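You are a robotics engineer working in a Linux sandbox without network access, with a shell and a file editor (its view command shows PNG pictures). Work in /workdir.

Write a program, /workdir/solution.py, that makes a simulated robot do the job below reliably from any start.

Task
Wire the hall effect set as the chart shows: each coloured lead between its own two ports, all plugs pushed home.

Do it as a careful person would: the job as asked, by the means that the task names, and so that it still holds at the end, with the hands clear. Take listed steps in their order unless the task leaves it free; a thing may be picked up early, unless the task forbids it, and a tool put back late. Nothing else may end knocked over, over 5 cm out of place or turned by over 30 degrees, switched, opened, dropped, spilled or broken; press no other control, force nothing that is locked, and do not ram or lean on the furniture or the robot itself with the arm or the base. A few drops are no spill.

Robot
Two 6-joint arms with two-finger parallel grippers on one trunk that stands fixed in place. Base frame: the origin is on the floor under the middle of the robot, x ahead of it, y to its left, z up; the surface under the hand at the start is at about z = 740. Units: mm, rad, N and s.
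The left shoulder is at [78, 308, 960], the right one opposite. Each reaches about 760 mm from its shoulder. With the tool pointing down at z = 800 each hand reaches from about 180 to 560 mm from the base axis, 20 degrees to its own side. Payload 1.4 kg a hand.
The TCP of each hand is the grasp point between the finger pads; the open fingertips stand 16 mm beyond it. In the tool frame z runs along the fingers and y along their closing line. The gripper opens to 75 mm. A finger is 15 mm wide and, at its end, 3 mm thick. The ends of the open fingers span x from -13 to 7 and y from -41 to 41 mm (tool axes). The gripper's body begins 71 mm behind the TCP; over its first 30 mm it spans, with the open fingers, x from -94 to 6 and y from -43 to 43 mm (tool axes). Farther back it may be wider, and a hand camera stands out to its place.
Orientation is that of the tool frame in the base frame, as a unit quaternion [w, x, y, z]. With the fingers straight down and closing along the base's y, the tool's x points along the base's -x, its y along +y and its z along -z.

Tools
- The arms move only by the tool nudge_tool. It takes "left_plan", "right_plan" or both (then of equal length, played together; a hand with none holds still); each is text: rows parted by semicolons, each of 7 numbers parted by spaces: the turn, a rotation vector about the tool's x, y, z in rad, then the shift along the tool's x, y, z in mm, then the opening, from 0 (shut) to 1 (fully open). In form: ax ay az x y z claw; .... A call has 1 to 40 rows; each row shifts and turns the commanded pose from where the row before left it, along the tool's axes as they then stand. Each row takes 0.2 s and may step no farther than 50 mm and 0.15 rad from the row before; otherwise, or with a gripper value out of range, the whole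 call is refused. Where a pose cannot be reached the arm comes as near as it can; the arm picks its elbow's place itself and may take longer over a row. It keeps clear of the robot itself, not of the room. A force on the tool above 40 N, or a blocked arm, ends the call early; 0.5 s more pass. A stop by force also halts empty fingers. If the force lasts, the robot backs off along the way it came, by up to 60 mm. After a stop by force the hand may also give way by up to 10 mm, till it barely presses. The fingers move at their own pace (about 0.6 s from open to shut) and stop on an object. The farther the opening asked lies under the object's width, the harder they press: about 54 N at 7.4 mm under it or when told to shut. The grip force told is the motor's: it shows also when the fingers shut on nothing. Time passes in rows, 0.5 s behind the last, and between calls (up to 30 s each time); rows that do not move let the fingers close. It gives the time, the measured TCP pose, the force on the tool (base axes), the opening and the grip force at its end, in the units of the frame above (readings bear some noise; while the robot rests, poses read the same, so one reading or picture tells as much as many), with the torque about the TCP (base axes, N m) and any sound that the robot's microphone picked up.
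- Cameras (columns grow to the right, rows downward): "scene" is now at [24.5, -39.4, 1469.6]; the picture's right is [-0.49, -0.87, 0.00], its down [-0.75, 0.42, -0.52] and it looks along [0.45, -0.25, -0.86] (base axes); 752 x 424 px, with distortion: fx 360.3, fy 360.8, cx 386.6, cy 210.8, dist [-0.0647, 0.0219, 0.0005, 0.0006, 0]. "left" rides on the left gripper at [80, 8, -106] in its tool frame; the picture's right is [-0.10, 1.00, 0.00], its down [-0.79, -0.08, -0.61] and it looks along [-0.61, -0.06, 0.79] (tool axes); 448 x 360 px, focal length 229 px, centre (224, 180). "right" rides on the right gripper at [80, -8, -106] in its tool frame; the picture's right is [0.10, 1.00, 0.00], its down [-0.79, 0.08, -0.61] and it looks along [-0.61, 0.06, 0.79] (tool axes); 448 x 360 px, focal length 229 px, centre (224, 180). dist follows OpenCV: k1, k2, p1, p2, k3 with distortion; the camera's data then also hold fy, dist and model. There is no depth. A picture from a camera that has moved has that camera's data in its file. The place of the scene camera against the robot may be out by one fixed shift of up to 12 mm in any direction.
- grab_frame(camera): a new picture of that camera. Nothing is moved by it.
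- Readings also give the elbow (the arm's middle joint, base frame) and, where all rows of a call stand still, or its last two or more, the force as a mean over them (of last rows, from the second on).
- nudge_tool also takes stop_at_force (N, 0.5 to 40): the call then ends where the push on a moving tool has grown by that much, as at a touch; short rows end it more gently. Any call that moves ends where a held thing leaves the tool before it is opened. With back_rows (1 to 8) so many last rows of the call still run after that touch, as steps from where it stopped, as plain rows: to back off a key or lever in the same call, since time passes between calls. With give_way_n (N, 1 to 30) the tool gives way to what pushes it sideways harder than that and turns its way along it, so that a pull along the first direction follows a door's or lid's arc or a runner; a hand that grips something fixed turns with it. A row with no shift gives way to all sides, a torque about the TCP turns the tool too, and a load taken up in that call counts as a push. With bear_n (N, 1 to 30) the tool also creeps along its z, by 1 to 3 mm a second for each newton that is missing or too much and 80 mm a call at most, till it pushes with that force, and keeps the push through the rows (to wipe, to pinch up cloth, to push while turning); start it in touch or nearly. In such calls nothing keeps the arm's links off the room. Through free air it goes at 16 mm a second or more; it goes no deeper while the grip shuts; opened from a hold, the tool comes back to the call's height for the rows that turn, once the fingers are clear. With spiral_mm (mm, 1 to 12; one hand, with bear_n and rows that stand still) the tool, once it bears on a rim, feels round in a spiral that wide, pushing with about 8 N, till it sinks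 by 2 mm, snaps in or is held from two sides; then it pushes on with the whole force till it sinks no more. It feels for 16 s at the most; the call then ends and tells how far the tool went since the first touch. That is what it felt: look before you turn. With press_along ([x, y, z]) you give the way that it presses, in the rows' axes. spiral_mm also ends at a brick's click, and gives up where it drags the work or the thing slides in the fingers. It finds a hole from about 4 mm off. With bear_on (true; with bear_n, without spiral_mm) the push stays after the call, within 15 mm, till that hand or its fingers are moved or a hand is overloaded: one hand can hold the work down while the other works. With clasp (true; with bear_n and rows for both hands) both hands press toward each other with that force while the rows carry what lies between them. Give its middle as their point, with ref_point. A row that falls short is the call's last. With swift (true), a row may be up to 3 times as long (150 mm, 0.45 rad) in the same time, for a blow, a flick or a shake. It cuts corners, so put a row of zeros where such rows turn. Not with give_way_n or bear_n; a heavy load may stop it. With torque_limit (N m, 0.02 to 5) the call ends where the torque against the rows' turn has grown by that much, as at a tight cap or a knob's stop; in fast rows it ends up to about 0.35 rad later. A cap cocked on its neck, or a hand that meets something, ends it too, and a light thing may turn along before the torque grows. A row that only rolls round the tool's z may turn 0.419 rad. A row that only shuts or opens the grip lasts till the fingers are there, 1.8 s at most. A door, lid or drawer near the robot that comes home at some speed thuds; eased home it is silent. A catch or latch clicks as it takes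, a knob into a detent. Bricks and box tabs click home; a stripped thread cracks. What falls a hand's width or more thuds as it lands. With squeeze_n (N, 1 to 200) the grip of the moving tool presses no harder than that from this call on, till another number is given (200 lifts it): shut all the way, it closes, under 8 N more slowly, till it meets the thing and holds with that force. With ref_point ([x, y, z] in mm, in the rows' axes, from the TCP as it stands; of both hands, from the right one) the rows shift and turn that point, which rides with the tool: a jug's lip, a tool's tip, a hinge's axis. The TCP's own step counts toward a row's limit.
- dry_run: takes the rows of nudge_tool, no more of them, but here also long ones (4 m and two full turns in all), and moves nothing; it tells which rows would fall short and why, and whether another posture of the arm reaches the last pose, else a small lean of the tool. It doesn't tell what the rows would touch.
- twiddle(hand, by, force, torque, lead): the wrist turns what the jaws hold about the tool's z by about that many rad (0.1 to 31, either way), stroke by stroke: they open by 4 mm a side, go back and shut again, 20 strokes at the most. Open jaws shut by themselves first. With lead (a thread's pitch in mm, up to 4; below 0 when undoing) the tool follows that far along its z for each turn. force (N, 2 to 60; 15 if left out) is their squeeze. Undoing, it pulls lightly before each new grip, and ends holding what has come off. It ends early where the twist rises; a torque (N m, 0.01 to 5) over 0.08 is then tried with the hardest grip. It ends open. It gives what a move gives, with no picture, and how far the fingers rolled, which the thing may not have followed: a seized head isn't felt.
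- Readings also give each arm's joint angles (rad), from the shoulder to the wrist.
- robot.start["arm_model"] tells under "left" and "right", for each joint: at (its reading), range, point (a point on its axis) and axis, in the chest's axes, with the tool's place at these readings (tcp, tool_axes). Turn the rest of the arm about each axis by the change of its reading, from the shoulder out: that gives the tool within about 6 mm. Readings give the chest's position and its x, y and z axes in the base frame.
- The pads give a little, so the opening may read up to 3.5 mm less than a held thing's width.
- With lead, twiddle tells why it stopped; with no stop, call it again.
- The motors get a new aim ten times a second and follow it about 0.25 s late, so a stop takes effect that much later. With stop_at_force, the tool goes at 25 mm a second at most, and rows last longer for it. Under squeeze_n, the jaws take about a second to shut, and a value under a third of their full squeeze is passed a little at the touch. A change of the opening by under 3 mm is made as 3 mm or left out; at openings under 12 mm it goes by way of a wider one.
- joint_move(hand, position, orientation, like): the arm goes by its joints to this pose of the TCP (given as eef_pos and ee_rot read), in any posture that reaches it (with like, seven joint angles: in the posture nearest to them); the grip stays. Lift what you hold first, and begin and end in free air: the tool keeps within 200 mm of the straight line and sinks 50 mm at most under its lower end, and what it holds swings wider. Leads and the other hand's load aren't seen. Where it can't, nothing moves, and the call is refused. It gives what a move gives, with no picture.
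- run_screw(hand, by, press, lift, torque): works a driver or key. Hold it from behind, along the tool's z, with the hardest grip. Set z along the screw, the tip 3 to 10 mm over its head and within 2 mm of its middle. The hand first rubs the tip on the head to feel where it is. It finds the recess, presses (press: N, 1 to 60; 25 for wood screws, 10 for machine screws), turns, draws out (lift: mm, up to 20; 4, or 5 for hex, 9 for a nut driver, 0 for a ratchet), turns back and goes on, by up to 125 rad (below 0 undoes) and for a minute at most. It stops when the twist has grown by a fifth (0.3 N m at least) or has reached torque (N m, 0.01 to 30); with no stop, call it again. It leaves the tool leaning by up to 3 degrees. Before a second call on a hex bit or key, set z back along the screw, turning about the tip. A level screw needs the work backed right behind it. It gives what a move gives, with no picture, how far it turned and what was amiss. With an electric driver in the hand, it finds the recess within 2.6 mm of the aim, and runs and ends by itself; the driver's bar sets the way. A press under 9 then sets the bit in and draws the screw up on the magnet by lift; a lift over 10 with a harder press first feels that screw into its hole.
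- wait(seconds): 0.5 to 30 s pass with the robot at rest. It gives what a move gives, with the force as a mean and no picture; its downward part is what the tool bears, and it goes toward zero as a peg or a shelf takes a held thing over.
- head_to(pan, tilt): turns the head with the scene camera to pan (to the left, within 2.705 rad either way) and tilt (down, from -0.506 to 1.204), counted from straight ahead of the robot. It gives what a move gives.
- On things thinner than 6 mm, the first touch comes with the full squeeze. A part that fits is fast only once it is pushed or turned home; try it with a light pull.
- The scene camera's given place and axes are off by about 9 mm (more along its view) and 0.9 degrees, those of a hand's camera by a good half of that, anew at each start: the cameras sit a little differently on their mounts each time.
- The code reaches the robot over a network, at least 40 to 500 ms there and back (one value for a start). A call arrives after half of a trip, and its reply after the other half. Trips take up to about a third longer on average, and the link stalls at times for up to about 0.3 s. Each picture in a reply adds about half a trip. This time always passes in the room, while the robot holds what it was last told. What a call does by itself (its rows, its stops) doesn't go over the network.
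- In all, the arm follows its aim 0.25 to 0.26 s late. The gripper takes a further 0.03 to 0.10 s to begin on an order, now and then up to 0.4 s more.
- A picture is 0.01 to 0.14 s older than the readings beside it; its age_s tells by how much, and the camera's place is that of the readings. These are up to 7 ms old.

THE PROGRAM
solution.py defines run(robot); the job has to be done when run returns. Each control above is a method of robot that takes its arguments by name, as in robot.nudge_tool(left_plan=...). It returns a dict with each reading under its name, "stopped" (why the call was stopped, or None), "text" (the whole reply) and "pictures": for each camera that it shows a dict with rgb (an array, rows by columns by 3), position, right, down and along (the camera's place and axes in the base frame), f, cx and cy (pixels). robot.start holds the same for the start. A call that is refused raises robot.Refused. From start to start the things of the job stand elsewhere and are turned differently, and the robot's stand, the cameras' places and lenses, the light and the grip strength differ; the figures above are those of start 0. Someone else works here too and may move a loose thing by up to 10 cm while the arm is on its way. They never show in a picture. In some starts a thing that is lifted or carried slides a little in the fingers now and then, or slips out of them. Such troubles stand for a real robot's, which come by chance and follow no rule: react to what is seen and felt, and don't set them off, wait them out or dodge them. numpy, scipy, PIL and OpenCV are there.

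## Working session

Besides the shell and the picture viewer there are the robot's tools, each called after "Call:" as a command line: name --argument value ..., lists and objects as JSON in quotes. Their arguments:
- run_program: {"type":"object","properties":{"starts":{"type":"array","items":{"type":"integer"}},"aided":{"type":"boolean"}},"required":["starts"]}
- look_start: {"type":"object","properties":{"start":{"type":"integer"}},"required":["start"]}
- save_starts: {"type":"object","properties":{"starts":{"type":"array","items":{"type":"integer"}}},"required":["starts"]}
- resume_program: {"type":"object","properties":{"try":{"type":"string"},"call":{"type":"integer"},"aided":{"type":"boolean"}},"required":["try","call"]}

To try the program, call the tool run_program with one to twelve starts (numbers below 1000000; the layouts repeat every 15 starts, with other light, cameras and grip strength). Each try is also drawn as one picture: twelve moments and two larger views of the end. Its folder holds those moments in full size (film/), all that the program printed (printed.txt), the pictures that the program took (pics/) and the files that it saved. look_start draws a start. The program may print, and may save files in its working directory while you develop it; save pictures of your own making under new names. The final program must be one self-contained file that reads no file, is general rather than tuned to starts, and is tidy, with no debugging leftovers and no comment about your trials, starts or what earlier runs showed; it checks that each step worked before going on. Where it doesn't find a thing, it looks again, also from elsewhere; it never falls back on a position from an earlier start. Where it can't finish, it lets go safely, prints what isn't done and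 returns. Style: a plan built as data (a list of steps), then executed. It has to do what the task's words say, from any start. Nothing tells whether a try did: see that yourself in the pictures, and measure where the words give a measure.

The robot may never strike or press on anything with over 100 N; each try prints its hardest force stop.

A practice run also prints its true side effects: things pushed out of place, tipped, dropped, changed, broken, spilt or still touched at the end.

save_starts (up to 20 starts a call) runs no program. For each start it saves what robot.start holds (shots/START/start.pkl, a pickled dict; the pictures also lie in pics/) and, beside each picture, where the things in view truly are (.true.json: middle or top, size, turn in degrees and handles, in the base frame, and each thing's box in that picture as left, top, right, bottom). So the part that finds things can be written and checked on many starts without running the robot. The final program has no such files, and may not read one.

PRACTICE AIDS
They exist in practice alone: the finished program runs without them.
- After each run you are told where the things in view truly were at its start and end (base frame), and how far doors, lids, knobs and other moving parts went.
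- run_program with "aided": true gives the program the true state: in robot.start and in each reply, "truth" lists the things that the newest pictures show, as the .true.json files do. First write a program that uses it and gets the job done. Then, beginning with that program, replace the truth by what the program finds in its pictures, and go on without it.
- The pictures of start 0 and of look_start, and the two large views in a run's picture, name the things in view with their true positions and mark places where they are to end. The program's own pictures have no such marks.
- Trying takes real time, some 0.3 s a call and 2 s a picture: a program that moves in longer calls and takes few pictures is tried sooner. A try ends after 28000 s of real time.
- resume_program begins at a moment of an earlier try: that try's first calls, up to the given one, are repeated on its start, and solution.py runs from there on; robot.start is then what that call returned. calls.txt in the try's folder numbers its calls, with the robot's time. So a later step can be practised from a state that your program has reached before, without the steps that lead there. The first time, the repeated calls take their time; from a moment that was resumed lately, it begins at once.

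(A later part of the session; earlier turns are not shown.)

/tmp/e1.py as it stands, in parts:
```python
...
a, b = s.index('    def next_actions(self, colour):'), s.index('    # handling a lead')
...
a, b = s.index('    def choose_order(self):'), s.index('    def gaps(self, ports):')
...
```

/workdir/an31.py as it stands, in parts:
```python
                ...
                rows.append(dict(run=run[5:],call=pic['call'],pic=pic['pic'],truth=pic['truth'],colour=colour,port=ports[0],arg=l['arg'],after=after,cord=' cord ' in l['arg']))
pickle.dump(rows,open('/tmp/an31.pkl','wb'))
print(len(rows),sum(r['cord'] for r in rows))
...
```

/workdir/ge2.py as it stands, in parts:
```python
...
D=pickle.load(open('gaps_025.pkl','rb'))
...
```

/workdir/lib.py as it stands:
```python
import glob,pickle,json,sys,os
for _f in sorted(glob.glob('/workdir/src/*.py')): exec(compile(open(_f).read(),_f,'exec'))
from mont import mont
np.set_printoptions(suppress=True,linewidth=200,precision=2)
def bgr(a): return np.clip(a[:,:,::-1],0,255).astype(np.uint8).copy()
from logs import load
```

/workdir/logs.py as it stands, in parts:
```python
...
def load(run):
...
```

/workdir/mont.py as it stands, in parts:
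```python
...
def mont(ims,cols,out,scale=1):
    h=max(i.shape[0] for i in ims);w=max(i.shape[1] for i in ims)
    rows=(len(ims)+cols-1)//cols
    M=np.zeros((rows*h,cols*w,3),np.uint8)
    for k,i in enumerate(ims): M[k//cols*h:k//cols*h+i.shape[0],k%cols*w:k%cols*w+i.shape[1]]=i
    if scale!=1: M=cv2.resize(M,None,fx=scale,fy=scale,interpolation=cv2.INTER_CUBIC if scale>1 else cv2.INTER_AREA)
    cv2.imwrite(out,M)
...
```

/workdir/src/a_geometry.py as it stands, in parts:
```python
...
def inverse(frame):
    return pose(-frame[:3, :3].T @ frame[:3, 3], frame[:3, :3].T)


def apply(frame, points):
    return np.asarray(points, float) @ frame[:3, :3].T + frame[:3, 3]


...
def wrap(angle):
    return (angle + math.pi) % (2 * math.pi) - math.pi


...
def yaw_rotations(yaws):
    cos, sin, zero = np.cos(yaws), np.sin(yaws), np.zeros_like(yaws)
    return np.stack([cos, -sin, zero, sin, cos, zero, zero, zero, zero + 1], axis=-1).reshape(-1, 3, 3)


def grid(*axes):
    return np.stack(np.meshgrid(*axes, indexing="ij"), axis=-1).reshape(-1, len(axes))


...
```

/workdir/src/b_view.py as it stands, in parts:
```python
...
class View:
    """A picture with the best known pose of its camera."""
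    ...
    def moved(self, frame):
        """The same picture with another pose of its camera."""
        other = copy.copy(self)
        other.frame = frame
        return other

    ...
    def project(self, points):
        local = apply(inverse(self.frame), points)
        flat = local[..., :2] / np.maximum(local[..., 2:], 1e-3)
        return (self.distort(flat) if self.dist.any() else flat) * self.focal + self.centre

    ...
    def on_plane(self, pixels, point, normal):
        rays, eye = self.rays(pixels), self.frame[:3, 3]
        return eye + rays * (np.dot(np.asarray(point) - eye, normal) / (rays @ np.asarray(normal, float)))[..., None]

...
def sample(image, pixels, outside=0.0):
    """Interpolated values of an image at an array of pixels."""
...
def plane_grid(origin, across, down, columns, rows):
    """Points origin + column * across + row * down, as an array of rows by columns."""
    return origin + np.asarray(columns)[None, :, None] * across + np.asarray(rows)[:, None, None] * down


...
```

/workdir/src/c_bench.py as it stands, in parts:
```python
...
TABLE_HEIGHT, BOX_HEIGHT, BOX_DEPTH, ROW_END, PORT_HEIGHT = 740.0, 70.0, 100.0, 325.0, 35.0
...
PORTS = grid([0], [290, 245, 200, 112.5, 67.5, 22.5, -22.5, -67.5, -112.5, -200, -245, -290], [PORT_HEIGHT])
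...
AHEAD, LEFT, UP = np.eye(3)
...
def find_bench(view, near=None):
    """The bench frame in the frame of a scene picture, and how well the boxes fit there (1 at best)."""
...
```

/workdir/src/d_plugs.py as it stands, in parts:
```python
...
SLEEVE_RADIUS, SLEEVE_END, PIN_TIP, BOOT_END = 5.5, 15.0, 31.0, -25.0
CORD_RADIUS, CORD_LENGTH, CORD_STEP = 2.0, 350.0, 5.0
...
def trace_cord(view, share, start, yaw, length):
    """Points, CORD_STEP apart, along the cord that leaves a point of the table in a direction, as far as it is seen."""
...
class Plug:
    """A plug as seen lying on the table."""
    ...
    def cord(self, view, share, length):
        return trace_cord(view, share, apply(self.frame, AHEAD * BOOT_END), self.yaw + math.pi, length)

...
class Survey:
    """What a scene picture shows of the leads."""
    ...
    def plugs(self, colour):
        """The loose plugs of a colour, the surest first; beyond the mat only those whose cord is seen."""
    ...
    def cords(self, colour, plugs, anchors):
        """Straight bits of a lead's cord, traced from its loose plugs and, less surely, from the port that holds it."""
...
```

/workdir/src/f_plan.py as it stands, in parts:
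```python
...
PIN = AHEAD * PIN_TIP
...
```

```bash
cd /workdir; cat > tk.py <<'E'
# tk.py i j k ... : plan view of second-end surveys with the traces from the plug (red) and the anchor (cyan)
from pv import *
rows=pickle.load(open('/tmp/an31.pkl','rb'))
ims=[]
for i in map(int,sys.argv[1:]):
    r=rows[i]; v=View(r['pic']); B,s=find_bench(v); v=v.moved(inverse(B)@v.frame); S=Survey(v)
    c=r['colour']; anchor=PORTS[r['port']]+AHEAD*(BOOT_END-SLEEVE_END)
    k=1.6; y0=anchor[1]+170
    area=plane_grid(np.array([20,y0,2]),-LEFT,-AHEAD,np.arange(0,340,1/k),np.arange(0,310,1/k))
    to=lambda p:(int((y0-p[1])*k),int((20-p[0])*k))
    im=bgr(sample(v.rgb,v.project(area))*1.2)
    P=sorted(S.plugs(c),key=lambda p:-p.score)[:1]
    share=S.shares[c]
    for p in P:
        cv2.arrowedLine(im,to(p.position),to(apply(p.frame,PIN)),(0,0,255),1)
        for q in p.cord(v,share,200): cv2.circle(im,to(q),1,(0,0,255),-1)
    start=v.on_plane(v.project(anchor),np.zeros(3),UP)
    for n,q in enumerate(trace_cord(v,share,start,math.pi,CORD_LENGTH)): cv2.circle(im,to(q),4,(255,255,0),1)
    for p in S.cords(c,P,[anchor]):
        cv2.putText(im,f'{p.lead:.0f}',to(p.position+[0,-4,0]),0,0.3,(255,255,255) if p.score>0.35 else (255,0,255),1)
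    cv2.putText(im,f"{i} {r['run']} {c}",(4,14),0,0.5,(255,255,255),1)
    ims.append(im)
mont(ims,3,'v/a.png')
E
python3 tk.py 331 379 380 415 417 130
```

```text
(no output)
```

View /workdir/v/a.png

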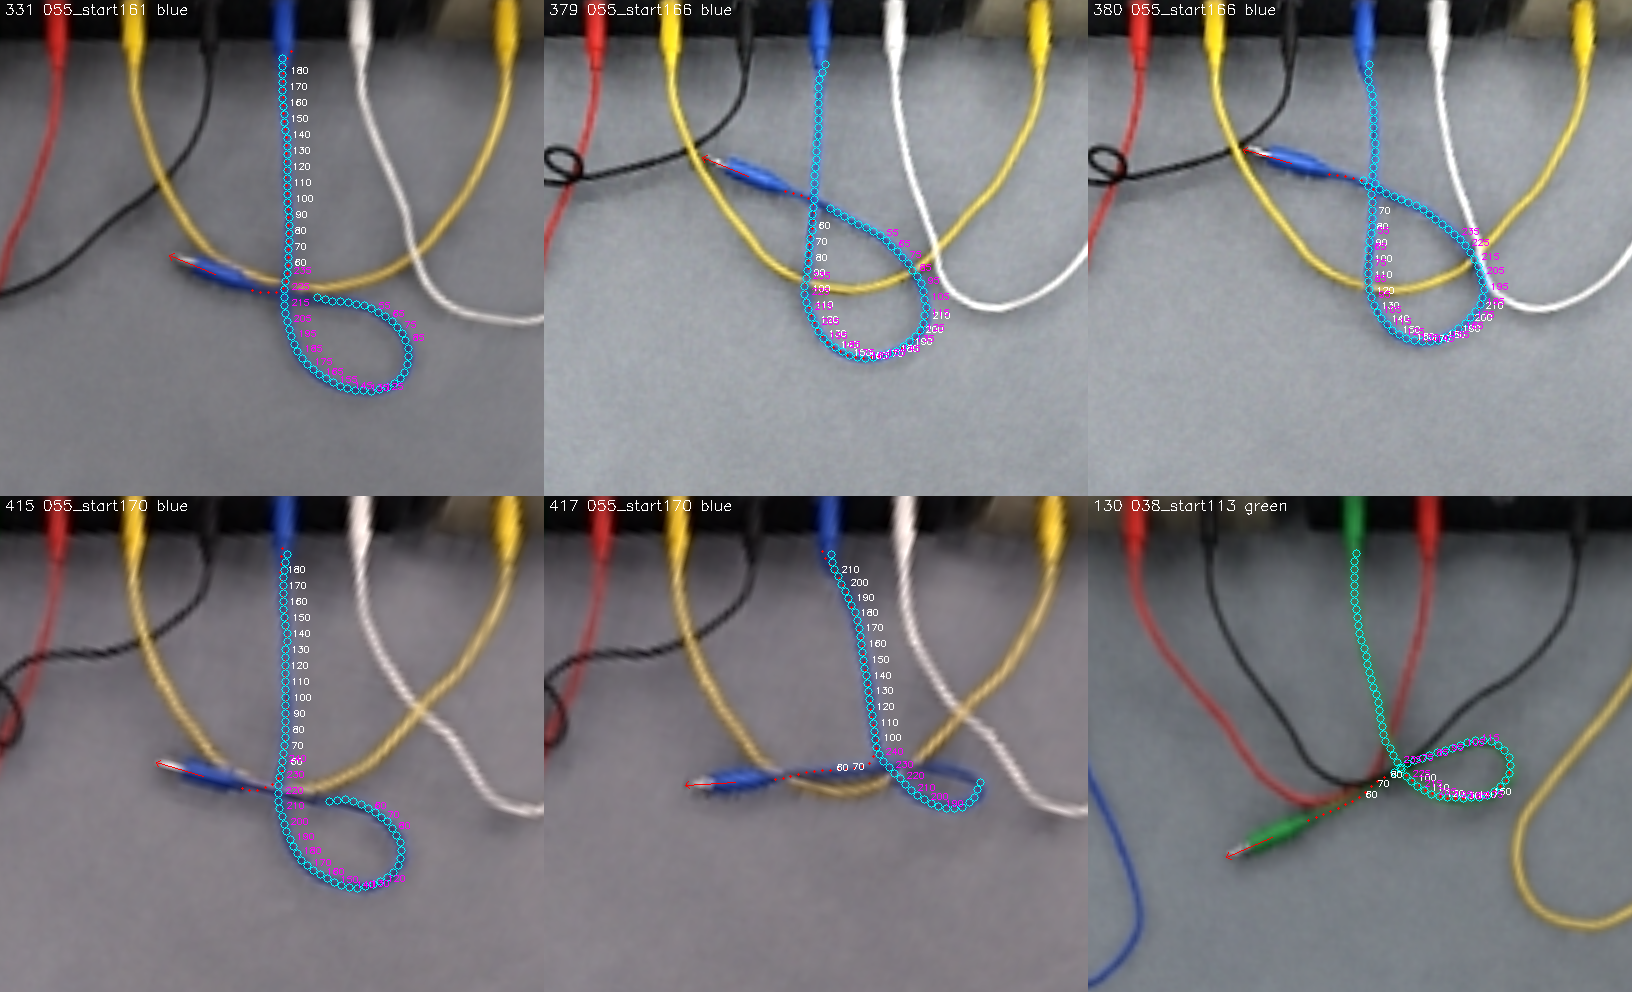

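```bash
cd /workdir; nproc; cat > tk2.py <<'E'
# prepare the second-end surveys
from pv import *
from multiprocessing import Pool
rows=pickle.load(open('/tmp/an31.pkl','rb'))
def one(i):
    r=rows[i]; v=View(r['pic']); B,s=find_bench(v); v=v.moved(inverse(B)@v.frame); S=Survey(v)
    c=r['colour']; P=sorted(S.plugs(c),key=lambda p:-p.score)[:1]
    return dict(i=i,frame=v.frame,share=S.shares[c].astype(np.float16),plug=[(p.position,p.yaw) for p in P])
if __name__=='__main__':
    with Pool(4) as p: out=p.map(one,range(len(rows)))
    pickle.dump(out,open('/tmp/tk2.pkl','wb'))
E
time python3 tk2.py
```

```text
2
real	1m46.905s
user	3m15.094s
sys	0m13.722s
```

```bash
cd /workdir; cat > tk3.py <<'E'
from pv import *
from multiprocessing import Pool
rows=pickle.load(open('/tmp/an31.pkl','rb')); D=pickle.load(open('/tmp/tk2.pkl','rb'))
def trace2(view, share, start, yaw, length, cost, beam=80):
    paths, yaws, scores, seen = np.array([[[*start[:2], CORD_RADIUS]]]), np.array([yaw]), np.zeros(1), np.ones((1, 1))
    for _ in range(int(length / CORD_STEP)):
        parents, bends = grid(np.arange(len(paths)), np.linspace(-0.6, 0.6, 9)).T
        parents = parents.astype(int)
        yaws = yaws[parents] + bends
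        ends = paths[parents, -1] + yaw_rotations(yaws)[:, :, 0] * CORD_STEP
        values = np.minimum(np.nan_to_num(sample(share, view.project(ends), np.nan), nan=0.25), 0.8)
        values *= (ends[:, 0] < -12) | (np.abs(ends[:, 1]) > ROW_END + 12)
        again = np.linalg.norm(paths[parents, :-4] - ends[:, None], axis=2) < 5
        scores = scores[parents] + values * ~again.any(axis=1) - cost(bends)
        order = np.argsort(-scores)
        cells = np.round(np.c_[ends[order, :2] / 2, yaws[order] / 0.25])
        kept = order[np.sort(np.unique(cells, axis=0, return_index=True)[1])[:beam]]
        paths = np.concatenate([paths[parents[kept]], ends[kept, None]], axis=1)
        yaws, scores, seen = yaws[kept], scores[kept], np.c_[seen[parents[kept]], values[kept]]
    return paths[0, :np.cumsum(seen[0] - 0.35).argmax() + 1]
V={'old':(lambda b:1.5*b**2,80),'3':(lambda b:3*b**2,80),'5':(lambda b:5*b**2,80),'3w':(lambda b:3*b**2,250),'5w':(lambda b:5*b**2,250),'q':(lambda b:1.5*b**2+20*b**4,250)}
def corner(p):
    if len(p)<7: return 0
    a=np.unwrap(np.arctan2(*np.diff(p,axis=0)[:,1::-1].T)); return np.abs(a[4:]-a[:-4]).max()
def one(d):
    r=rows[d['i']]; v=View(r['pic']).moved(d['frame']); share=d['share'].astype(np.float32)
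    anchor=PORTS[r['port']]+AHEAD*(BOOT_END-SLEEVE_END); start=v.on_plane(v.project(anchor),np.zeros(3),UP)
    out={}
    for name,(cost,beam) in V.items():
        A=trace2(v,share,start,math.pi,CORD_LENGTH,cost,beam); T=None
        if d['plug']:
            p=Plug(r['colour'],*d['plug'][0]); T=trace2(v,share,apply(p.frame,AHEAD*BOOT_END),p.yaw+math.pi,200,cost,beam)
        out[name]=(A,T)
    return out
if __name__=='__main__':
    with Pool(2) as p: R=p.map(one,D)
    pickle.dump(R,open('/tmp/tk3.pkl','wb'))
E
time python3 tk3.py; cat > tk4.py <<'E'
from tk3 import *
R=pickle.load(open('/tmp/tk3.pkl','rb'))
for name in R[0]:
    sums=[];bad=[];corners=[];ln=[]
    for i,o in enumerate(R):
        A,T=o[name]
        if T is None: continue
        ln.append(len(T))
        d=np.linalg.norm(T[:,None]-A[None],axis=2); near=d.min(axis=1)<3.5
        s=(np.arange(len(T))+d.argmin(axis=1))[near]*5
        if len(s)>5:
            sums.append(np.median(s))
            if np.sum(np.abs(s-325)>45)>5: bad.append(i)
        if corner(T)>1.4: corners.append(i)
    print(name,'n',len(sums),'sum',np.percentile(sums,[2,10,50,90,98]),'len',np.mean(ln).round(1),'short',np.sum(np.array(ln)<30),'\n  bad',len(bad),bad,'\n  corners',len(corners),corners)
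E
python3 tk4.py
```

```text
old n 403 sum [170. 255. 380. 390. 400.] len 39.2 short 22 
  bad 316 [1, 2, 3, 4, 5, 7, 8, 17, 18, 19, 21, 24, 25, 27, 28, 31, 32, 33, 34, 35, 37, 38, 39, 40, 41, 43, 44, 45, 46, 47, 49, 50, 51, 52, 53, 54, 55, 56, 57, 58, 59, 61, 63, 64, 65, 66, 67, 68, 69, 70, 71, 72, 73, 75, 76, 77, 78, 81, 82, 83, 87, 88, 89, 90, 94, 96, 97, 102, 103, 104, 105, 106, 107, 109, 110, 112, 114, 115, 116, 117, 118, 119, 120, 121, 125, 128, 129, 130, 136, 137, 138, 140, 141, 142, 143, 145, 146, 147, 148, 149, 150, 151, 152, 153, 154, 156, 163, 164, 170, 171, 172, 173, 174, 175, 176, 177, 178, 179, 181, 184, 185, 186, 187, 188, 189, 190, 191, 192, 193, 194, 195, 196, 197, 198, 199, 200, 201, 202, 203, 204, 205, 206, 207, 208, 210, 211, 213, 214, 215, 216, 217, 218, 219, 220, 221, 222, 223, 224, 225, 228, 229, 230, 231, 234, 236, 237, 238, 239, 240, 241, 242, 243, 244, 245, 246, 247, 249, 250, 251, 252, 253, 254, 255, 256, 257, 258, 259, 260, 261, 263, 264, 265, 266, 267, 268, 272, 274, 275, 276, 277, 278, 279, 280, 282, 283, 285, 286, 287, 288, 289, 290, 291, 292, 293, 294, 295, 296, 297, 298, 299, 304, 305, 312, 316, 317, 318, 320, 321, 323, 324, 325, 326, 327, 328, 329, 330, 331, 332, 333, 334, 335, 336, 337, 338, 339, 340, 341, 342, 350, 351, 352, 353, 354, 355, 356, 357, 360, 361, 362, 363, 364, 365, 366, 367, 368, 369, 370, 371, 372, 373, 374, 375, 376, 377, 379, 380, 382, 383, 384, 386, 387, 388, 389, 390, 393, 394, 395, 396, 397, 398, 399, 400, 401, 402, 403, 405, 406, 407, 408, 410, 411, 412, 413, 414, 415, 416, 417, 418, 419, 420, 421, 422, 423, 424, 425, 426] 
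  corners 31 [5, 9, 11, 12, 13, 14, 24, 25, 27, 30, 46, 47, 52, 53, 74, 79, 83, 209, 256, 269, 270, 279, 280, 281, 287, 331, 342, 344, 349, 379, 411]
3 n 398 sum [199.4 323.5 380.  390.  400. ] len 38.6 short 35 
  bad 313 [1, 2, 3, 4, 5, 7, 8, 17, 18, 19, 21, 24, 25, 31, 32, 33, 34, 35, 37, 38, 39, 40, 41, 43, 44, 45, 46, 47, 50, 51, 52, 53, 54, 55, 56, 57, 58, 59, 61, 63, 64, 65, 66, 67, 68, 69, 70, 71, 72, 73, 75, 76, 77, 78, 81, 82, 83, 87, 88, 89, 90, 94, 96, 97, 102, 103, 104, 105, 106, 107, 109, 110, 112, 114, 115, 116, 117, 118, 119, 120, 121, 125, 128, 129, 130, 136, 137, 138, 140, 141, 142, 143, 145, 146, 147, 148, 149, 150, 151, 152, 153, 154, 156, 164, 165, 166, 167, 168, 169, 170, 171, 172, 173, 174, 175, 176, 177, 178, 179, 181, 184, 185, 186, 187, 188, 189, 190, 191, 192, 193, 194, 195, 196, 198, 199, 200, 201, 202, 203, 204, 205, 206, 207, 208, 210, 211, 213, 214, 215, 216, 217, 218, 219, 220, 221, 222, 223, 225, 229, 230, 231, 234, 236, 237, 238, 239, 240, 241, 242, 243, 244, 245, 246, 247, 249, 250, 251, 252, 253, 254, 255, 256, 257, 258, 259, 260, 261, 263, 264, 265, 266, 267, 268, 272, 274, 275, 276, 277, 278, 279, 280, 282, 283, 285, 286, 287, 288, 289, 290, 291, 292, 293, 294, 295, 296, 297, 298, 299, 304, 305, 312, 316, 317, 318, 320, 321, 323, 324, 325, 326, 327, 328, 329, 330, 331, 332, 333, 334, 335, 336, 337, 338, 339, 340, 341, 342, 350, 351, 352, 353, 354, 355, 356, 357, 360, 361, 362, 363, 364, 365, 366, 367, 368, 369, 370, 371, 372, 373, 374, 375, 376, 377, 379, 380, 382, 383, 384, 386, 387, 388, 389, 390, 393, 394, 395, 396, 397, 398, 399, 400, 401, 402, 403, 405, 406, 407, 410, 411, 412, 413, 414, 415, 416, 417, 418, 419, 420, 421, 422, 423, 424, 425, 426] 
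  corners 15 [9, 10, 11, 12, 13, 14, 46, 47, 53, 74, 92, 106, 342, 349, 411]
5 n 385 sum [203.4 332.  385.  390.  400. ] len 37.8 short 49 
  bad 309 [1, 2, 3, 4, 5, 7, 8, 17, 18, 19, 21, 24, 25, 31, 32, 33, 34, 35, 37, 38, 39, 40, 41, 43, 44, 45, 46, 47, 48, 50, 51, 52, 53, 54, 55, 56, 57, 58, 59, 61, 63, 64, 65, 66, 67, 68, 69, 70, 71, 72, 73, 75, 76, 77, 78, 81, 82, 83, 87, 88, 89, 90, 94, 96, 97, 102, 103, 104, 105, 106, 107, 109, 110, 112, 114, 115, 116, 117, 118, 119, 120, 121, 125, 128, 129, 130, 136, 137, 138, 140, 141, 142, 143, 145, 146, 147, 148, 149, 150, 151, 152, 153, 154, 156, 164, 165, 166, 167, 168, 169, 170, 171, 172, 173, 174, 175, 176, 177, 178, 179, 181, 184, 185, 186, 187, 188, 189, 190, 191, 192, 193, 194, 195, 196, 197, 198, 199, 200, 201, 202, 203, 204, 205, 206, 207, 208, 211, 213, 214, 215, 216, 217, 218, 219, 220, 221, 222, 223, 225, 229, 230, 231, 234, 236, 237, 238, 239, 240, 241, 242, 243, 244, 245, 246, 247, 249, 250, 251, 252, 253, 254, 255, 257, 258, 259, 260, 261, 263, 264, 265, 266, 267, 268, 272, 274, 275, 276, 277, 278, 279, 280, 282, 283, 285, 286, 287, 288, 289, 290, 291, 292, 293, 294, 295, 296, 297, 298, 299, 304, 305, 312, 316, 317, 318, 320, 321, 323, 324, 325, 326, 327, 328, 329, 330, 331, 332, 333, 334, 335, 336, 337, 338, 339, 340, 341, 350, 351, 352, 353, 354, 355, 356, 357, 360, 361, 362, 363, 364, 365, 366, 367, 368, 369, 370, 371, 372, 373, 374, 375, 376, 377, 379, 380, 382, 383, 384, 386, 387, 388, 389, 390, 393, 394, 395, 396, 397, 398, 399, 400, 401, 402, 403, 405, 406, 407, 410, 411, 412, 413, 414, 415, 416, 420, 421, 422, 423, 424, 425, 426] 
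  corners 3 [46, 47, 106]
3w n 403 sum [170. 220. 380. 390. 400.] len 39.0 short 24 
  bad 318 [1, 2, 3, 4, 5, 7, 8, 17, 18, 19, 21, 24, 25, 27, 28, 31, 32, 33, 34, 35, 37, 38, 39, 40, 41, 43, 44, 45, 46, 47, 50, 51, 52, 53, 54, 55, 56, 57, 58, 59, 61, 63, 64, 65, 66, 67, 68, 69, 70, 71, 72, 73, 75, 76, 77, 78, 81, 82, 83, 87, 88, 89, 90, 94, 96, 97, 102, 103, 104, 105, 106, 107, 109, 110, 112, 114, 115, 116, 117, 118, 119, 120, 121, 125, 128, 129, 130, 136, 137, 138, 140, 141, 142, 143, 145, 146, 147, 148, 149, 150, 151, 152, 153, 154, 156, 161, 162, 164, 165, 166, 167, 168, 169, 170, 171, 172, 173, 174, 175, 176, 177, 178, 179, 181, 184, 185, 186, 187, 188, 189, 190, 191, 192, 193, 194, 195, 196, 197, 198, 199, 200, 201, 202, 203, 204, 205, 206, 207, 208, 210, 211, 213, 214, 215, 216, 217, 218, 219, 220, 221, 222, 223, 225, 229, 230, 231, 234, 236, 237, 238, 239, 240, 241, 242, 243, 244, 245, 246, 247, 249, 250, 251, 252, 253, 254, 255, 256, 257, 258, 259, 260, 261, 263, 264, 265, 266, 267, 268, 272, 274, 275, 276, 277, 278, 279, 280, 282, 283, 285, 286, 287, 288, 289, 290, 291, 292, 293, 294, 295, 296, 297, 298, 299, 304, 305, 312, 316, 317, 318, 320, 321, 323, 324, 325, 326, 327, 328, 329, 330, 331, 332, 333, 334, 335, 336, 337, 338, 339, 340, 341, 342, 350, 351, 352, 353, 354, 355, 356, 357, 360, 361, 362, 363, 364, 365, 366, 367, 368, 369, 370, 371, 372, 373, 374, 375, 376, 377, 379, 380, 382, 383, 384, 386, 387, 388, 389, 390, 393, 394, 395, 396, 397, 398, 399, 400, 401, 402, 403, 405, 406, 407, 410, 411, 412, 413, 414, 415, 416, 417, 418, 419, 420, 421, 422, 423, 424, 425, 426] 
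  corners 20 [9, 10, 11, 12, 13, 14, 19, 24, 46, 47, 53, 74, 92, 106, 269, 270, 281, 349, 411, 426]
5w n 400 sum [169.9 220.  380.  390.  400. ] len 38.6 short 30 
  bad 319 [1, 2, 3, 4, 5, 7, 8, 17, 18, 19, 21, 24, 25, 27, 28, 31, 32, 33, 34, 35, 37, 38, 39, 40, 41, 43, 44, 45, 46, 47, 50, 51, 52, 53, 54, 55, 56, 57, 58, 59, 61, 63, 64, 65, 66, 67, 68, 69, 70, 71, 72, 73, 75, 76, 77, 78, 81, 82, 83, 87, 88, 89, 90, 94, 96, 97, 102, 103, 104, 105, 106, 107, 109, 110, 112, 114, 115, 116, 117, 118, 119, 120, 121, 125, 128, 129, 130, 136, 137, 138, 140, 141, 142, 143, 145, 146, 147, 148, 149, 150, 151, 152, 153, 154, 156, 161, 162, 164, 165, 166, 167, 168, 169, 170, 171, 172, 173, 174, 175, 176, 177, 178, 179, 181, 184, 185, 186, 187, 188, 189, 190, 191, 192, 193, 194, 195, 196, 197, 198, 199, 200, 201, 202, 203, 204, 205, 206, 207, 208, 210, 211, 213, 214, 215, 216, 217, 218, 219, 220, 221, 222, 223, 225, 229, 230, 231, 234, 236, 237, 238, 239, 240, 241, 242, 243, 244, 245, 246, 247, 249, 250, 251, 252, 253, 254, 255, 256, 257, 258, 259, 260, 261, 263, 264, 265, 266, 267, 268, 272, 274, 275, 276, 277, 278, 279, 280, 282, 283, 285, 286, 287, 288, 289, 290, 291, 292, 293, 294, 295, 296, 297, 298, 299, 304, 305, 312, 316, 317, 318, 320, 321, 323, 324, 325, 326, 327, 328, 329, 330, 331, 332, 333, 334, 335, 336, 337, 338, 339, 340, 341, 342, 350, 351, 352, 353, 354, 355, 356, 357, 360, 361, 362, 363, 364, 365, 366, 367, 368, 369, 370, 371, 372, 373, 374, 375, 376, 377, 379, 380, 382, 383, 384, 386, 387, 388, 389, 390, 393, 394, 395, 396, 397, 398, 399, 400, 401, 402, 403, 405, 406, 407, 408, 410, 411, 412, 413, 414, 415, 416, 417, 418, 419, 420, 421, 422, 423, 424, 425, 426] 
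  corners 12 [9, 10, 11, 14, 46, 47, 74, 106, 287, 349, 411, 426]
q n 401 sum [175. 225. 380. 390. 400.] len 38.9 short 26 
  bad 318 [1, 2, 3, 4, 5, 7, 8, 17, 18, 19, 21, 24, 25, 27, 28, 31, 32, 33, 34, 35, 37, 38, 39, 40, 41, 43, 44, 45, 46, 47, 48, 50, 51, 52, 53, 54, 55, 56, 57, 58, 59, 61, 63, 64, 65, 66, 67, 68, 69, 70, 71, 72, 73, 75, 76, 77, 78, 81, 82, 83, 87, 88, 89, 90, 94, 96, 97, 102, 103, 104, 105, 106, 107, 109, 110, 112, 114, 115, 116, 117, 118, 119, 120, 121, 125, 128, 129, 130, 136, 137, 138, 140, 141, 142, 143, 145, 146, 147, 148, 149, 150, 151, 152, 153, 154, 156, 161, 162, 164, 165, 166, 167, 168, 169, 170, 171, 172, 173, 174, 175, 176, 177, 178, 179, 181, 184, 185, 186, 187, 188, 189, 190, 191, 192, 193, 194, 195, 196, 198, 199, 200, 201, 202, 203, 204, 205, 206, 207, 208, 210, 211, 213, 214, 215, 216, 217, 218, 219, 220, 221, 222, 223, 225, 229, 230, 231, 234, 236, 237, 238, 239, 240, 241, 242, 243, 244, 245, 246, 247, 249, 250, 251, 252, 253, 254, 255, 256, 257, 258, 259, 260, 261, 263, 264, 265, 266, 267, 268, 272, 274, 275, 276, 277, 278, 279, 280, 282, 283, 285, 286, 287, 288, 289, 290, 291, 292, 293, 294, 295, 296, 297, 298, 299, 304, 305, 312, 316, 317, 318, 320, 321, 323, 324, 325, 326, 327, 328, 329, 330, 331, 332, 333, 334, 335, 336, 337, 338, 339, 340, 341, 342, 350, 351, 352, 353, 354, 355, 356, 357, 360, 361, 362, 363, 364, 365, 366, 367, 368, 369, 370, 371, 372, 373, 374, 375, 376, 377, 379, 380, 382, 383, 384, 386, 387, 388, 389, 390, 393, 394, 395, 396, 397, 398, 399, 400, 401, 402, 403, 405, 406, 407, 410, 411, 412, 413, 414, 415, 416, 417, 418, 419, 420, 421, 422, 423, 424, 425, 426] 
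  corners 6 [14, 46, 47, 74, 106, 349]
real	5m13.973s
user	10m2.366s
sys	0m12.098s
```

```bash
cd /workdir; cat > tk4.py <<'E'
from tk3 import *
R=pickle.load(open('/tmp/tk3.pkl','rb'))
for name in R[0]:
    bad=[];corners=[];ln=[]
    for i,o in enumerate(R):
        A,T=o[name]
        if T is None: continue
        ln.append(len(T))
        d=np.linalg.norm(T[:,None]-A[None],axis=2); near=d.min(axis=1)<3.5
        s=(np.arange(len(T))+d.argmin(axis=1))[near]*5
        if np.sum(s<335)>6: bad.append(f"{i}{rows[i]['colour'][:3]}{'*'*rows[i]['cord']}")
        if corner(T)>1.4: corners.append(i)
    print(name,'short',np.sum(np.array(ln)<30),'corners',len(corners),'bad',len(bad),*bad)
E
python3 tk4.py
```

```text
old short 22 corners 31 bad 69 3gre 5blu 18red 19gre 24red 25red 27yel* 28yel* 45bla* 46bla* 47bla* 49bla* 52red 53red 56blu 57blu 73whi* 74whi 83gre 103bla 104bla 105bla* 128gre 129gre 130gre* 138blu 162gre* 193blu 203gre 208blu 218gre 235gre 239blu 249blu 251gre 253bla* 256blu 257gre 267blu 274red 277gre 278blu 279blu 280blu* 281blu 287gre 296gre 299bla 326gre 331blu* 333blu 340blu 341blu 342blu 371blu 375bla 376bla 379blu* 382blu 383blu 384blu* 388bla* 411bla 414blu 415blu* 416blu 417blu* 418blu* 419blu
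3 short 35 corners 15 bad 54 18red 19gre 24red 25red 45bla* 46bla* 47bla* 53red 56blu 57blu 73whi* 74whi 83gre 103bla 104bla 105bla* 128gre 129gre 130gre* 138blu 161gre 162gre* 193blu 208blu 218gre 239blu 249blu 253bla* 256blu 257gre 267blu 274red 277gre 287gre 296gre 299bla 326gre 333blu 340blu 341blu 371blu 375bla 376bla 382blu 383blu 384blu* 388bla* 404blu 411bla 414blu 416blu 417blu* 418blu* 419blu
5 short 49 corners 3 bad 42 18red 19gre 25red 45bla* 46bla* 47bla* 48bla* 57blu 73whi* 103bla 104bla 128gre 129gre 130gre* 138blu 161gre 162gre* 193blu 208blu 218gre 239blu 249blu 253bla* 257gre 267blu 274red 277gre 287gre 296gre 299bla 326gre 333blu 340blu 371blu 375bla 376bla 382blu 383blu 384blu* 388bla* 404blu 416blu
3w short 24 corners 20 bad 72 5blu 18red 19gre 21bla 24red 25red 27yel* 28yel* 45bla* 46bla* 47bla* 53red 56blu 57blu 73whi* 74whi 83gre 103bla 104bla 105bla* 128gre 129gre 130gre* 138blu 161gre 162gre* 193blu 203gre 208blu 211gre* 218gre 239blu 246yel* 249blu 251gre 253bla* 256blu 257gre 267blu 274red 277gre 278blu 279blu 280blu* 281blu 287gre 295gre 296gre 299bla 326gre 333blu 340blu 341blu 342blu 349gre 371blu 375bla 376bla 382blu 383blu 384blu* 388bla* 392gre 404blu 411bla 414blu 415blu* 416blu 417blu* 418blu* 419blu 426gre
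5w short 30 corners 12 bad 64 5blu 18red 19gre 21bla 24red 25red 27yel* 28yel* 35gre 45bla* 46bla* 47bla* 56blu 57blu 73whi* 74whi 128gre 129gre 130gre* 138blu 161gre 162gre* 193blu 208blu 211gre* 218gre 239blu 249blu 251gre 253bla* 256blu 257gre 267blu 274red 277gre 278blu 279blu 280blu* 287gre 295gre 296gre 299bla 326gre 333blu 340blu 341blu 342blu 349gre 371blu 375bla 376bla 382blu 383blu 384blu* 388bla* 404blu 411bla 414blu 415blu* 416blu 417blu* 418blu* 419blu 426gre
q short 26 corners 6 bad 65 5blu 18red 19gre 21bla 24red 25red 27yel* 28yel* 45bla* 46bla* 47bla* 48bla* 56blu 57blu 73whi* 74whi 103bla 121blu 128gre 129gre 130gre* 138blu 161gre 162gre* 193blu 208blu 210gre 211gre* 218gre 239blu 246yel* 249blu 251gre 253bla* 256blu 257gre 267blu 274red 277gre 280blu* 287gre 295gre 296gre 299bla 326gre 333blu 340blu 341blu 342blu 349gre 371blu 375bla 376bla 382blu 383blu 384blu* 388bla* 404blu 414blu 415blu* 416blu 417blu* 418blu* 419blu 426gre
```

```bash
cd /workdir; cat > tk5.py <<'E'
from tk3 import *
R=pickle.load(open('/tmp/tk3.pkl','rb')); name=sys.argv[1]
ims=[]
for i in map(int,sys.argv[2:]):
    r=rows[i]; v=View(r['pic']).moved(D[i]['frame']); A,T=R[i][name]
    k=1.15; y0=PORTS[r['port'],1]+170
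    area=plane_grid(np.array([20,y0,2]),-LEFT,-AHEAD,np.arange(0,340,1/k),np.arange(0,300,1/k))
    to=lambda p:(int((y0-p[1])*k),int((20-p[0])*k))
    im=bgr(sample(v.rgb,v.project(area))*1.2)
    for q in A[::2]: cv2.circle(im,to(q),4,(255,255,0),1)
    for q in (T if T is not None else []): cv2.circle(im,to(q),1,(0,0,255),-1)
    cv2.putText(im,f"{i} {r['run']} {r['colour']}",(4,14),0,0.5,(255,255,255),1)
    ims.append(im)
mont(ims,4,'v/a.png')
E
python3 tk5.py q 18 56 128 138 193 208 239 274 299 384 388 415
```

```text
(no output)
```

View /workdir/v/a.png

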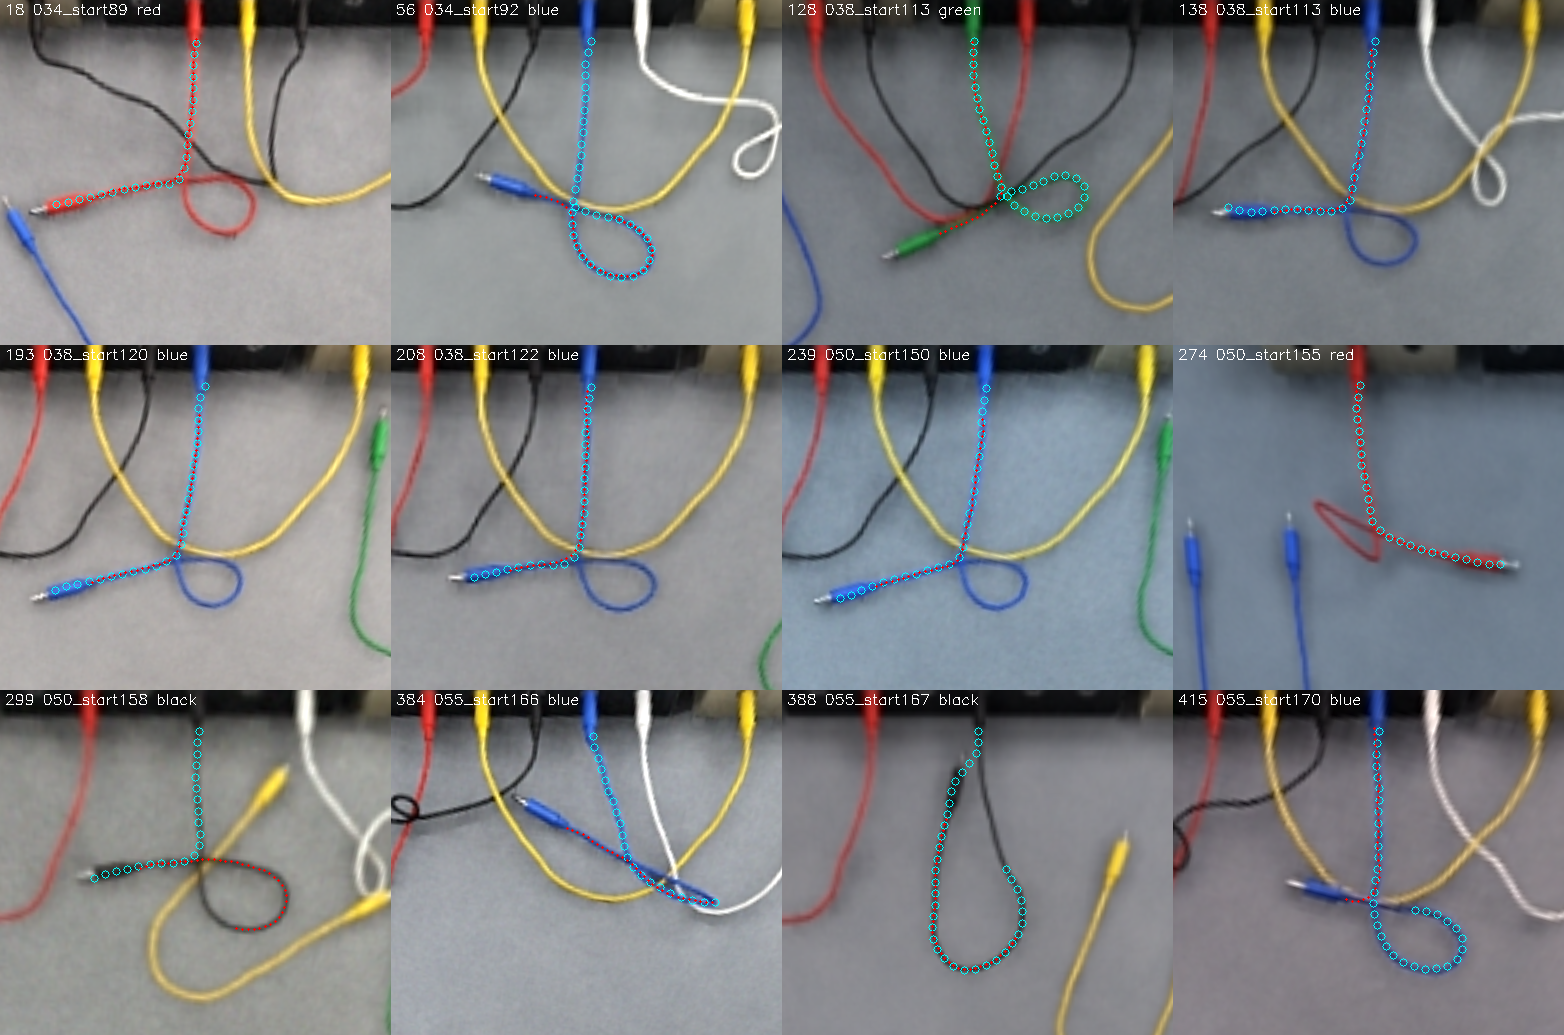

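```bash
cd /workdir; cat > tk6.py <<'E'
from pv import *
from multiprocessing import Pool
import time
rows=pickle.load(open('/tmp/an31.pkl','rb')); D=pickle.load(open('/tmp/tk2.pkl','rb'))
def trace3(view, share, start, yaw, length, stiff, sizes, beam, top=0.8):
    paths, yaws, scores, seen = np.array([[[*start[:2], CORD_RADIUS]]]), np.array([yaw]), np.zeros(1), np.ones((1, 1))
    for _ in range(int(length / CORD_STEP)):
        parents, bends = grid(np.arange(len(paths)), np.linspace(-0.6, 0.6, 9)).T
        parents = parents.astype(int)
        yaws = yaws[parents] + bends
        ends = paths[parents, -1] + yaw_rotations(yaws)[:, :, 0] * CORD_STEP
        values = np.minimum(np.nan_to_num(sample(share, view.project(ends), np.nan), nan=0.25), top)
        values *= (ends[:, 0] < -12) | (np.abs(ends[:, 1]) > ROW_END + 12)
        again = np.linalg.norm(paths[parents, :-4] - ends[:, None], axis=2) < 5
        scores = scores[parents] + values * ~again.any(axis=1) - stiff*bends**2
        order = np.argsort(-scores)
        states = np.c_[ends[order, :2] / 2, yaws[order] / 0.25]
        firsts = [np.sort(np.unique(np.round(states / size) @ [1, 1e3, 1e6], return_index=True)[1])[:beam] for size in sizes]
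        kept = order[np.unique(np.concatenate(firsts))]
        paths = np.concatenate([paths[parents[kept]], ends[kept, None]], axis=1)
        yaws, scores, seen = yaws[kept], scores[kept], np.c_[seen[parents[kept]], values[kept]]
    return paths[0, :np.cumsum(seen[0] - 0.35).argmax() + 1]
V={'a':(1.5,(1,4),60),'b':(2.0,(1,3,8),50),'c':(1.5,(1,2,4),80)}
def corner(p):
    if len(p)<7: return 0
    a=np.unwrap(np.arctan2(*np.diff(p,axis=0)[:,1::-1].T)); return np.abs(a[4:]-a[:-4]).max()
def one(d):
    r=rows[d['i']]; v=View(r['pic']).moved(d['frame']); share=d['share'].astype(np.float32)
    anchor=PORTS[r['port']]+AHEAD*(BOOT_END-SLEEVE_END); start=v.on_plane(v.project(anchor),np.zeros(3),UP)
    out={}
    for name,par in V.items():
        T=None
        if d['plug']:
            p=Plug(r['colour'],*d['plug'][0]); T=trace3(v,share,apply(p.frame,AHEAD*BOOT_END),p.yaw+math.pi,CORD_LENGTH,*par)
        out[name]=(start[None],T)
    return out
def report(R):
    for name in R[0]:
        bad=[];short=[];good=0
        for i,o in enumerate(R):
            A,T=o[name]
            if T is None: continue
            rest=np.linalg.norm(T[-1]-A[0]); total=len(T)*5+rest
            tag=f"{i}{rows[i]['colour'][:3]}{'*'*rows[i]['cord']}"
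            if len(T)>62 and 350<total<410: good+=1
            elif rest<60: bad.append(tag)
            else: short.append(tag)
        print(name,'good',good,'shortcut',len(bad),*bad[:40],'| other',len(short),*short[:40])
if __name__=='__main__':
    with Pool(2) as p: R=p.map(one,D)
    pickle.dump(R,open('/tmp/tk3.pkl','wb')); report(R)
E
time python3 tk6.py
```

```text
a good 373 shortcut 39 73whi* 74whi 131gre 132gre 133gre 134gre 138blu 145bla 157gre 158gre* 159gre 160gre* 161gre 162gre* 209gre 226blu* 229red 231yel 234whi 249blu 257gre 274red 281blu 340blu 343gre 344gre* 345gre* 346gre 347gre* 348gre 349gre 371blu 375bla 382blu 384blu* 404blu 416blu 418blu* 419blu | other 15 6blu 45bla* 208blu 230bla 232blu 233blu 235gre 299bla 300gre 301gre 302gre 303gre 305blu 308gre 383blu
b good 376 shortcut 35 73whi* 74whi 131gre 132gre 133gre 134gre 138blu 145bla 157gre 158gre* 159gre 160gre* 161gre 162gre* 229red 231yel 234whi 249blu 257gre 274red 281blu 340blu 343gre 344gre* 345gre* 346gre 347gre* 348gre 349gre 371blu 375bla 376bla 392gre 416blu 418blu* | other 16 28yel* 45bla* 63blu 64blu* 208blu 230bla 232blu 233blu 235gre 300gre 301gre 302gre 303gre 305blu 308gre 382blu
c good 376 shortcut 38 73whi* 74whi 131gre 132gre 133gre 134gre 138blu 145bla 157gre 158gre* 159gre 160gre* 161gre 162gre* 229red 231yel 234whi 249blu 257gre 274red 277gre 281blu 340blu 343gre 344gre* 345gre* 346gre 347gre* 348gre 349gre 371blu 375bla 376bla 382blu 383blu 384blu* 404blu 419blu | other 13 6blu 230bla 232blu 233blu 235gre 251gre 299bla 300gre 301gre 302gre 303gre 305blu 308gre
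real	1m13.734s
user	2m20.279s
sys	0m3.425s
```

```bash
cd /workdir; python3 tk5.py b 73 131 138 145 157 229 249 281 343 371 208 300
```

```text
(no output)
```

View /workdir/v/a.png

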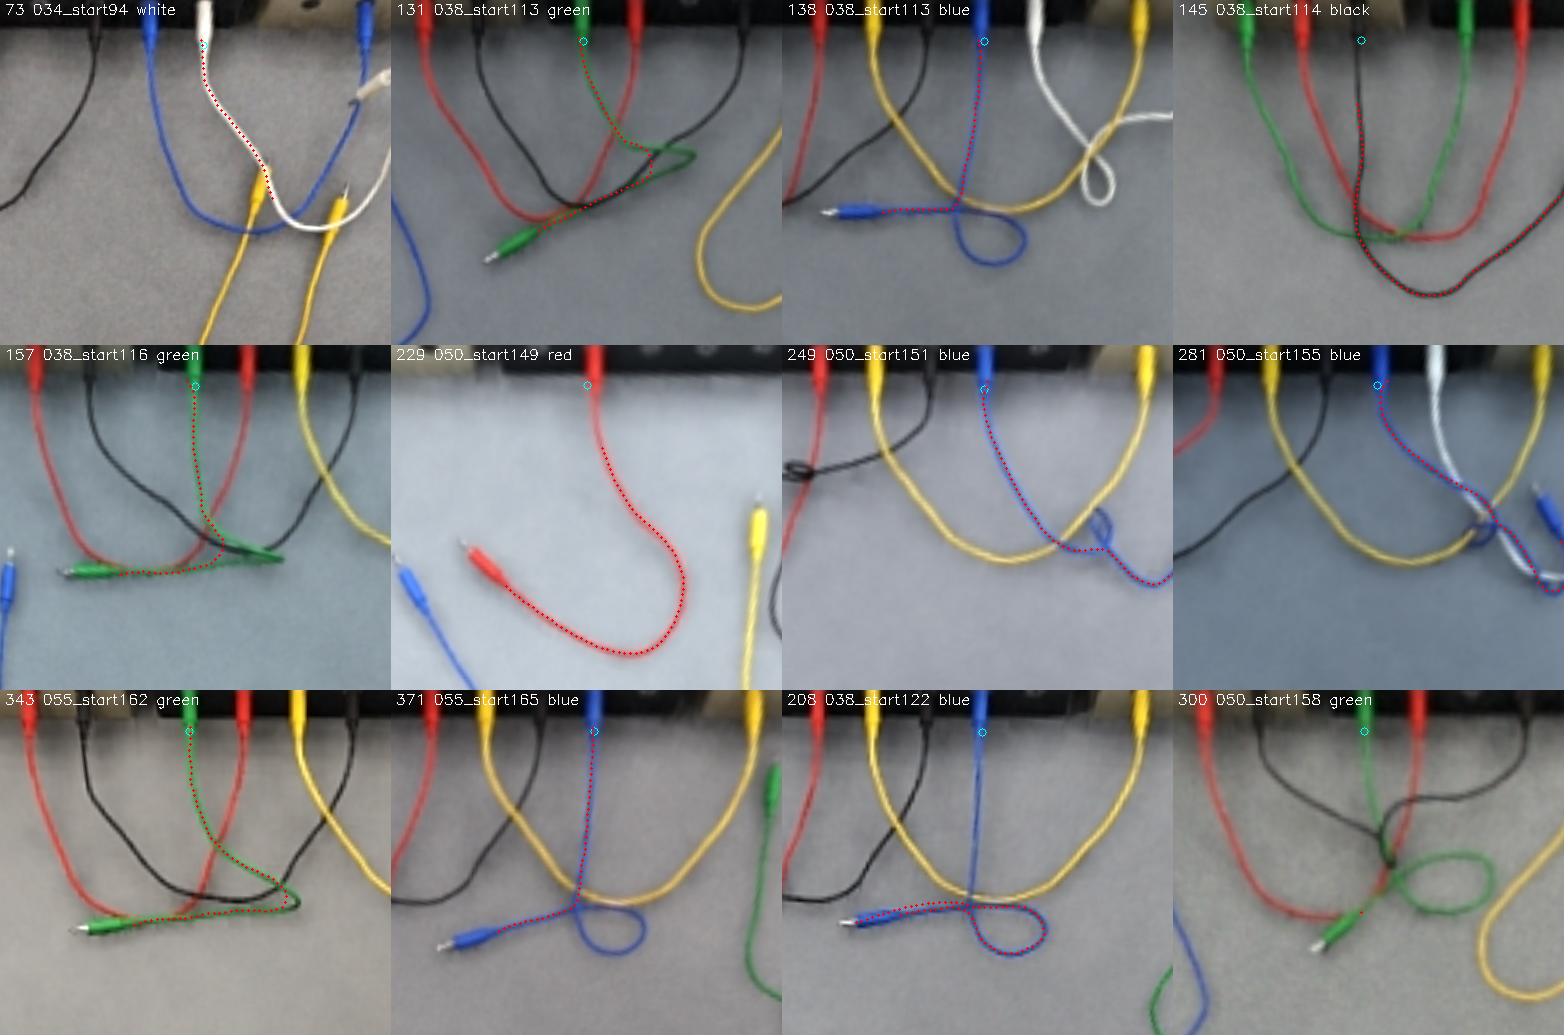

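```bash
cd /workdir; cat > tk7.py <<'E'
from tk6 import *
def one2(d):
    r=rows[d['i']]; v=View(r['pic']).moved(d['frame']); share=d['share'].astype(np.float32)
    anchor=PORTS[r['port']]+AHEAD*(BOOT_END-SLEEVE_END); start=v.on_plane(v.project(anchor),np.zeros(3),UP)
    if not d['plug']: return None
    p=Plug(r['colour'],*d['plug'][0]); b=apply(p.frame,AHEAD*BOOT_END)
    return dict(start=start,old=trace_cord(v,share,b,p.yaw+math.pi,200),full=trace_cord(v,share,b,p.yaw+math.pi,CORD_LENGTH),
                new=trace3(v,share,b,p.yaw+math.pi,CORD_LENGTH,2.0,(1,3,8),50))
if __name__=='__main__':
    with Pool(2) as p: R=p.map(one2,D)
    pickle.dump(R,open('/tmp/tk7.pkl','wb'))
E
time python3 tk7.py; cat > tk8.py <<'E'
from tk6 import *
R=pickle.load(open('/tmp/tk7.pkl','rb'))
def cut(points,limit):
    for k in range(3,len(points)-3):
        before,after=(math.atan2(*(points[n]-points[n+3])[1::-1]) for n in (k-3,k))
        if abs(wrap(after-before))>limit: return points[:k+1]
    return points
if __name__=='__main__':
  for name in ('old','full','new'):
    for limit in (9,1.0,0.9,0.8,0.7):
        wrong=[];lost=0;n=0
        for i,o in enumerate(R):
            if o is None: continue
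            T=cut(o[name],limit)[:44]; F=o['new']; total=len(F)*5+np.linalg.norm(F[-1]-o['start'])
            if not(len(F)>62 and 350<total<410): continue
            n+=1
            m=min(len(T),len(F)); d=np.linalg.norm(T[:m]-F[:m],axis=1)
            if np.sum(d[6:-3]>12)>0: wrong.append(f"{i}{'*'*rows[i]['cord']}")
            lost+=len(T)<22
        print(name,limit,'of',n,'lost',lost,'wrong',len(wrong),*wrong[:25])
E
python3 tk8.py
```

```text
old 9 of 376 lost 1 wrong 34 3 5 18 19 24 25 27* 52 53 57 83 128 193 218 239 251 256 278 279 280* 287 296 326 331* 333
old 1.0 of 376 lost 28 wrong 17 18 57 128 193 218 239 251 256 296 326 333 341 381* 414 415* 417* 419
old 0.9 of 376 lost 38 wrong 9 57 193 218 239 256 326 333 414 415*
old 0.8 of 376 lost 44 wrong 3 326 333 414
old 0.7 of 376 lost 47 wrong 1 333
full 9 of 376 lost 1 wrong 35 3 5 18 19 24 25 27* 52 53 56 57 83 128 165 166 167* 193 201* 218 239 251 278 279 280* 287
full 1.0 of 376 lost 28 wrong 18 18 56 57 165 166 167* 193 201* 218 239 251 296 326 333 381* 414 415* 417*
full 0.9 of 376 lost 36 wrong 11 56 57 165 166 167* 193 218 239 333 414 415*
full 0.8 of 376 lost 41 wrong 6 56 165 166 167* 333 414
full 0.7 of 376 lost 43 wrong 5 56 165 166 167* 333
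new 9 of 376 lost 0 wrong 0
new 1.0 of 376 lost 10 wrong 0
new 0.9 of 376 lost 14 wrong 0
new 0.8 of 376 lost 17 wrong 0
new 0.7 of 376 lost 18 wrong 0
real	0m47.174s
user	1m31.311s
sys	0m0.800s
```

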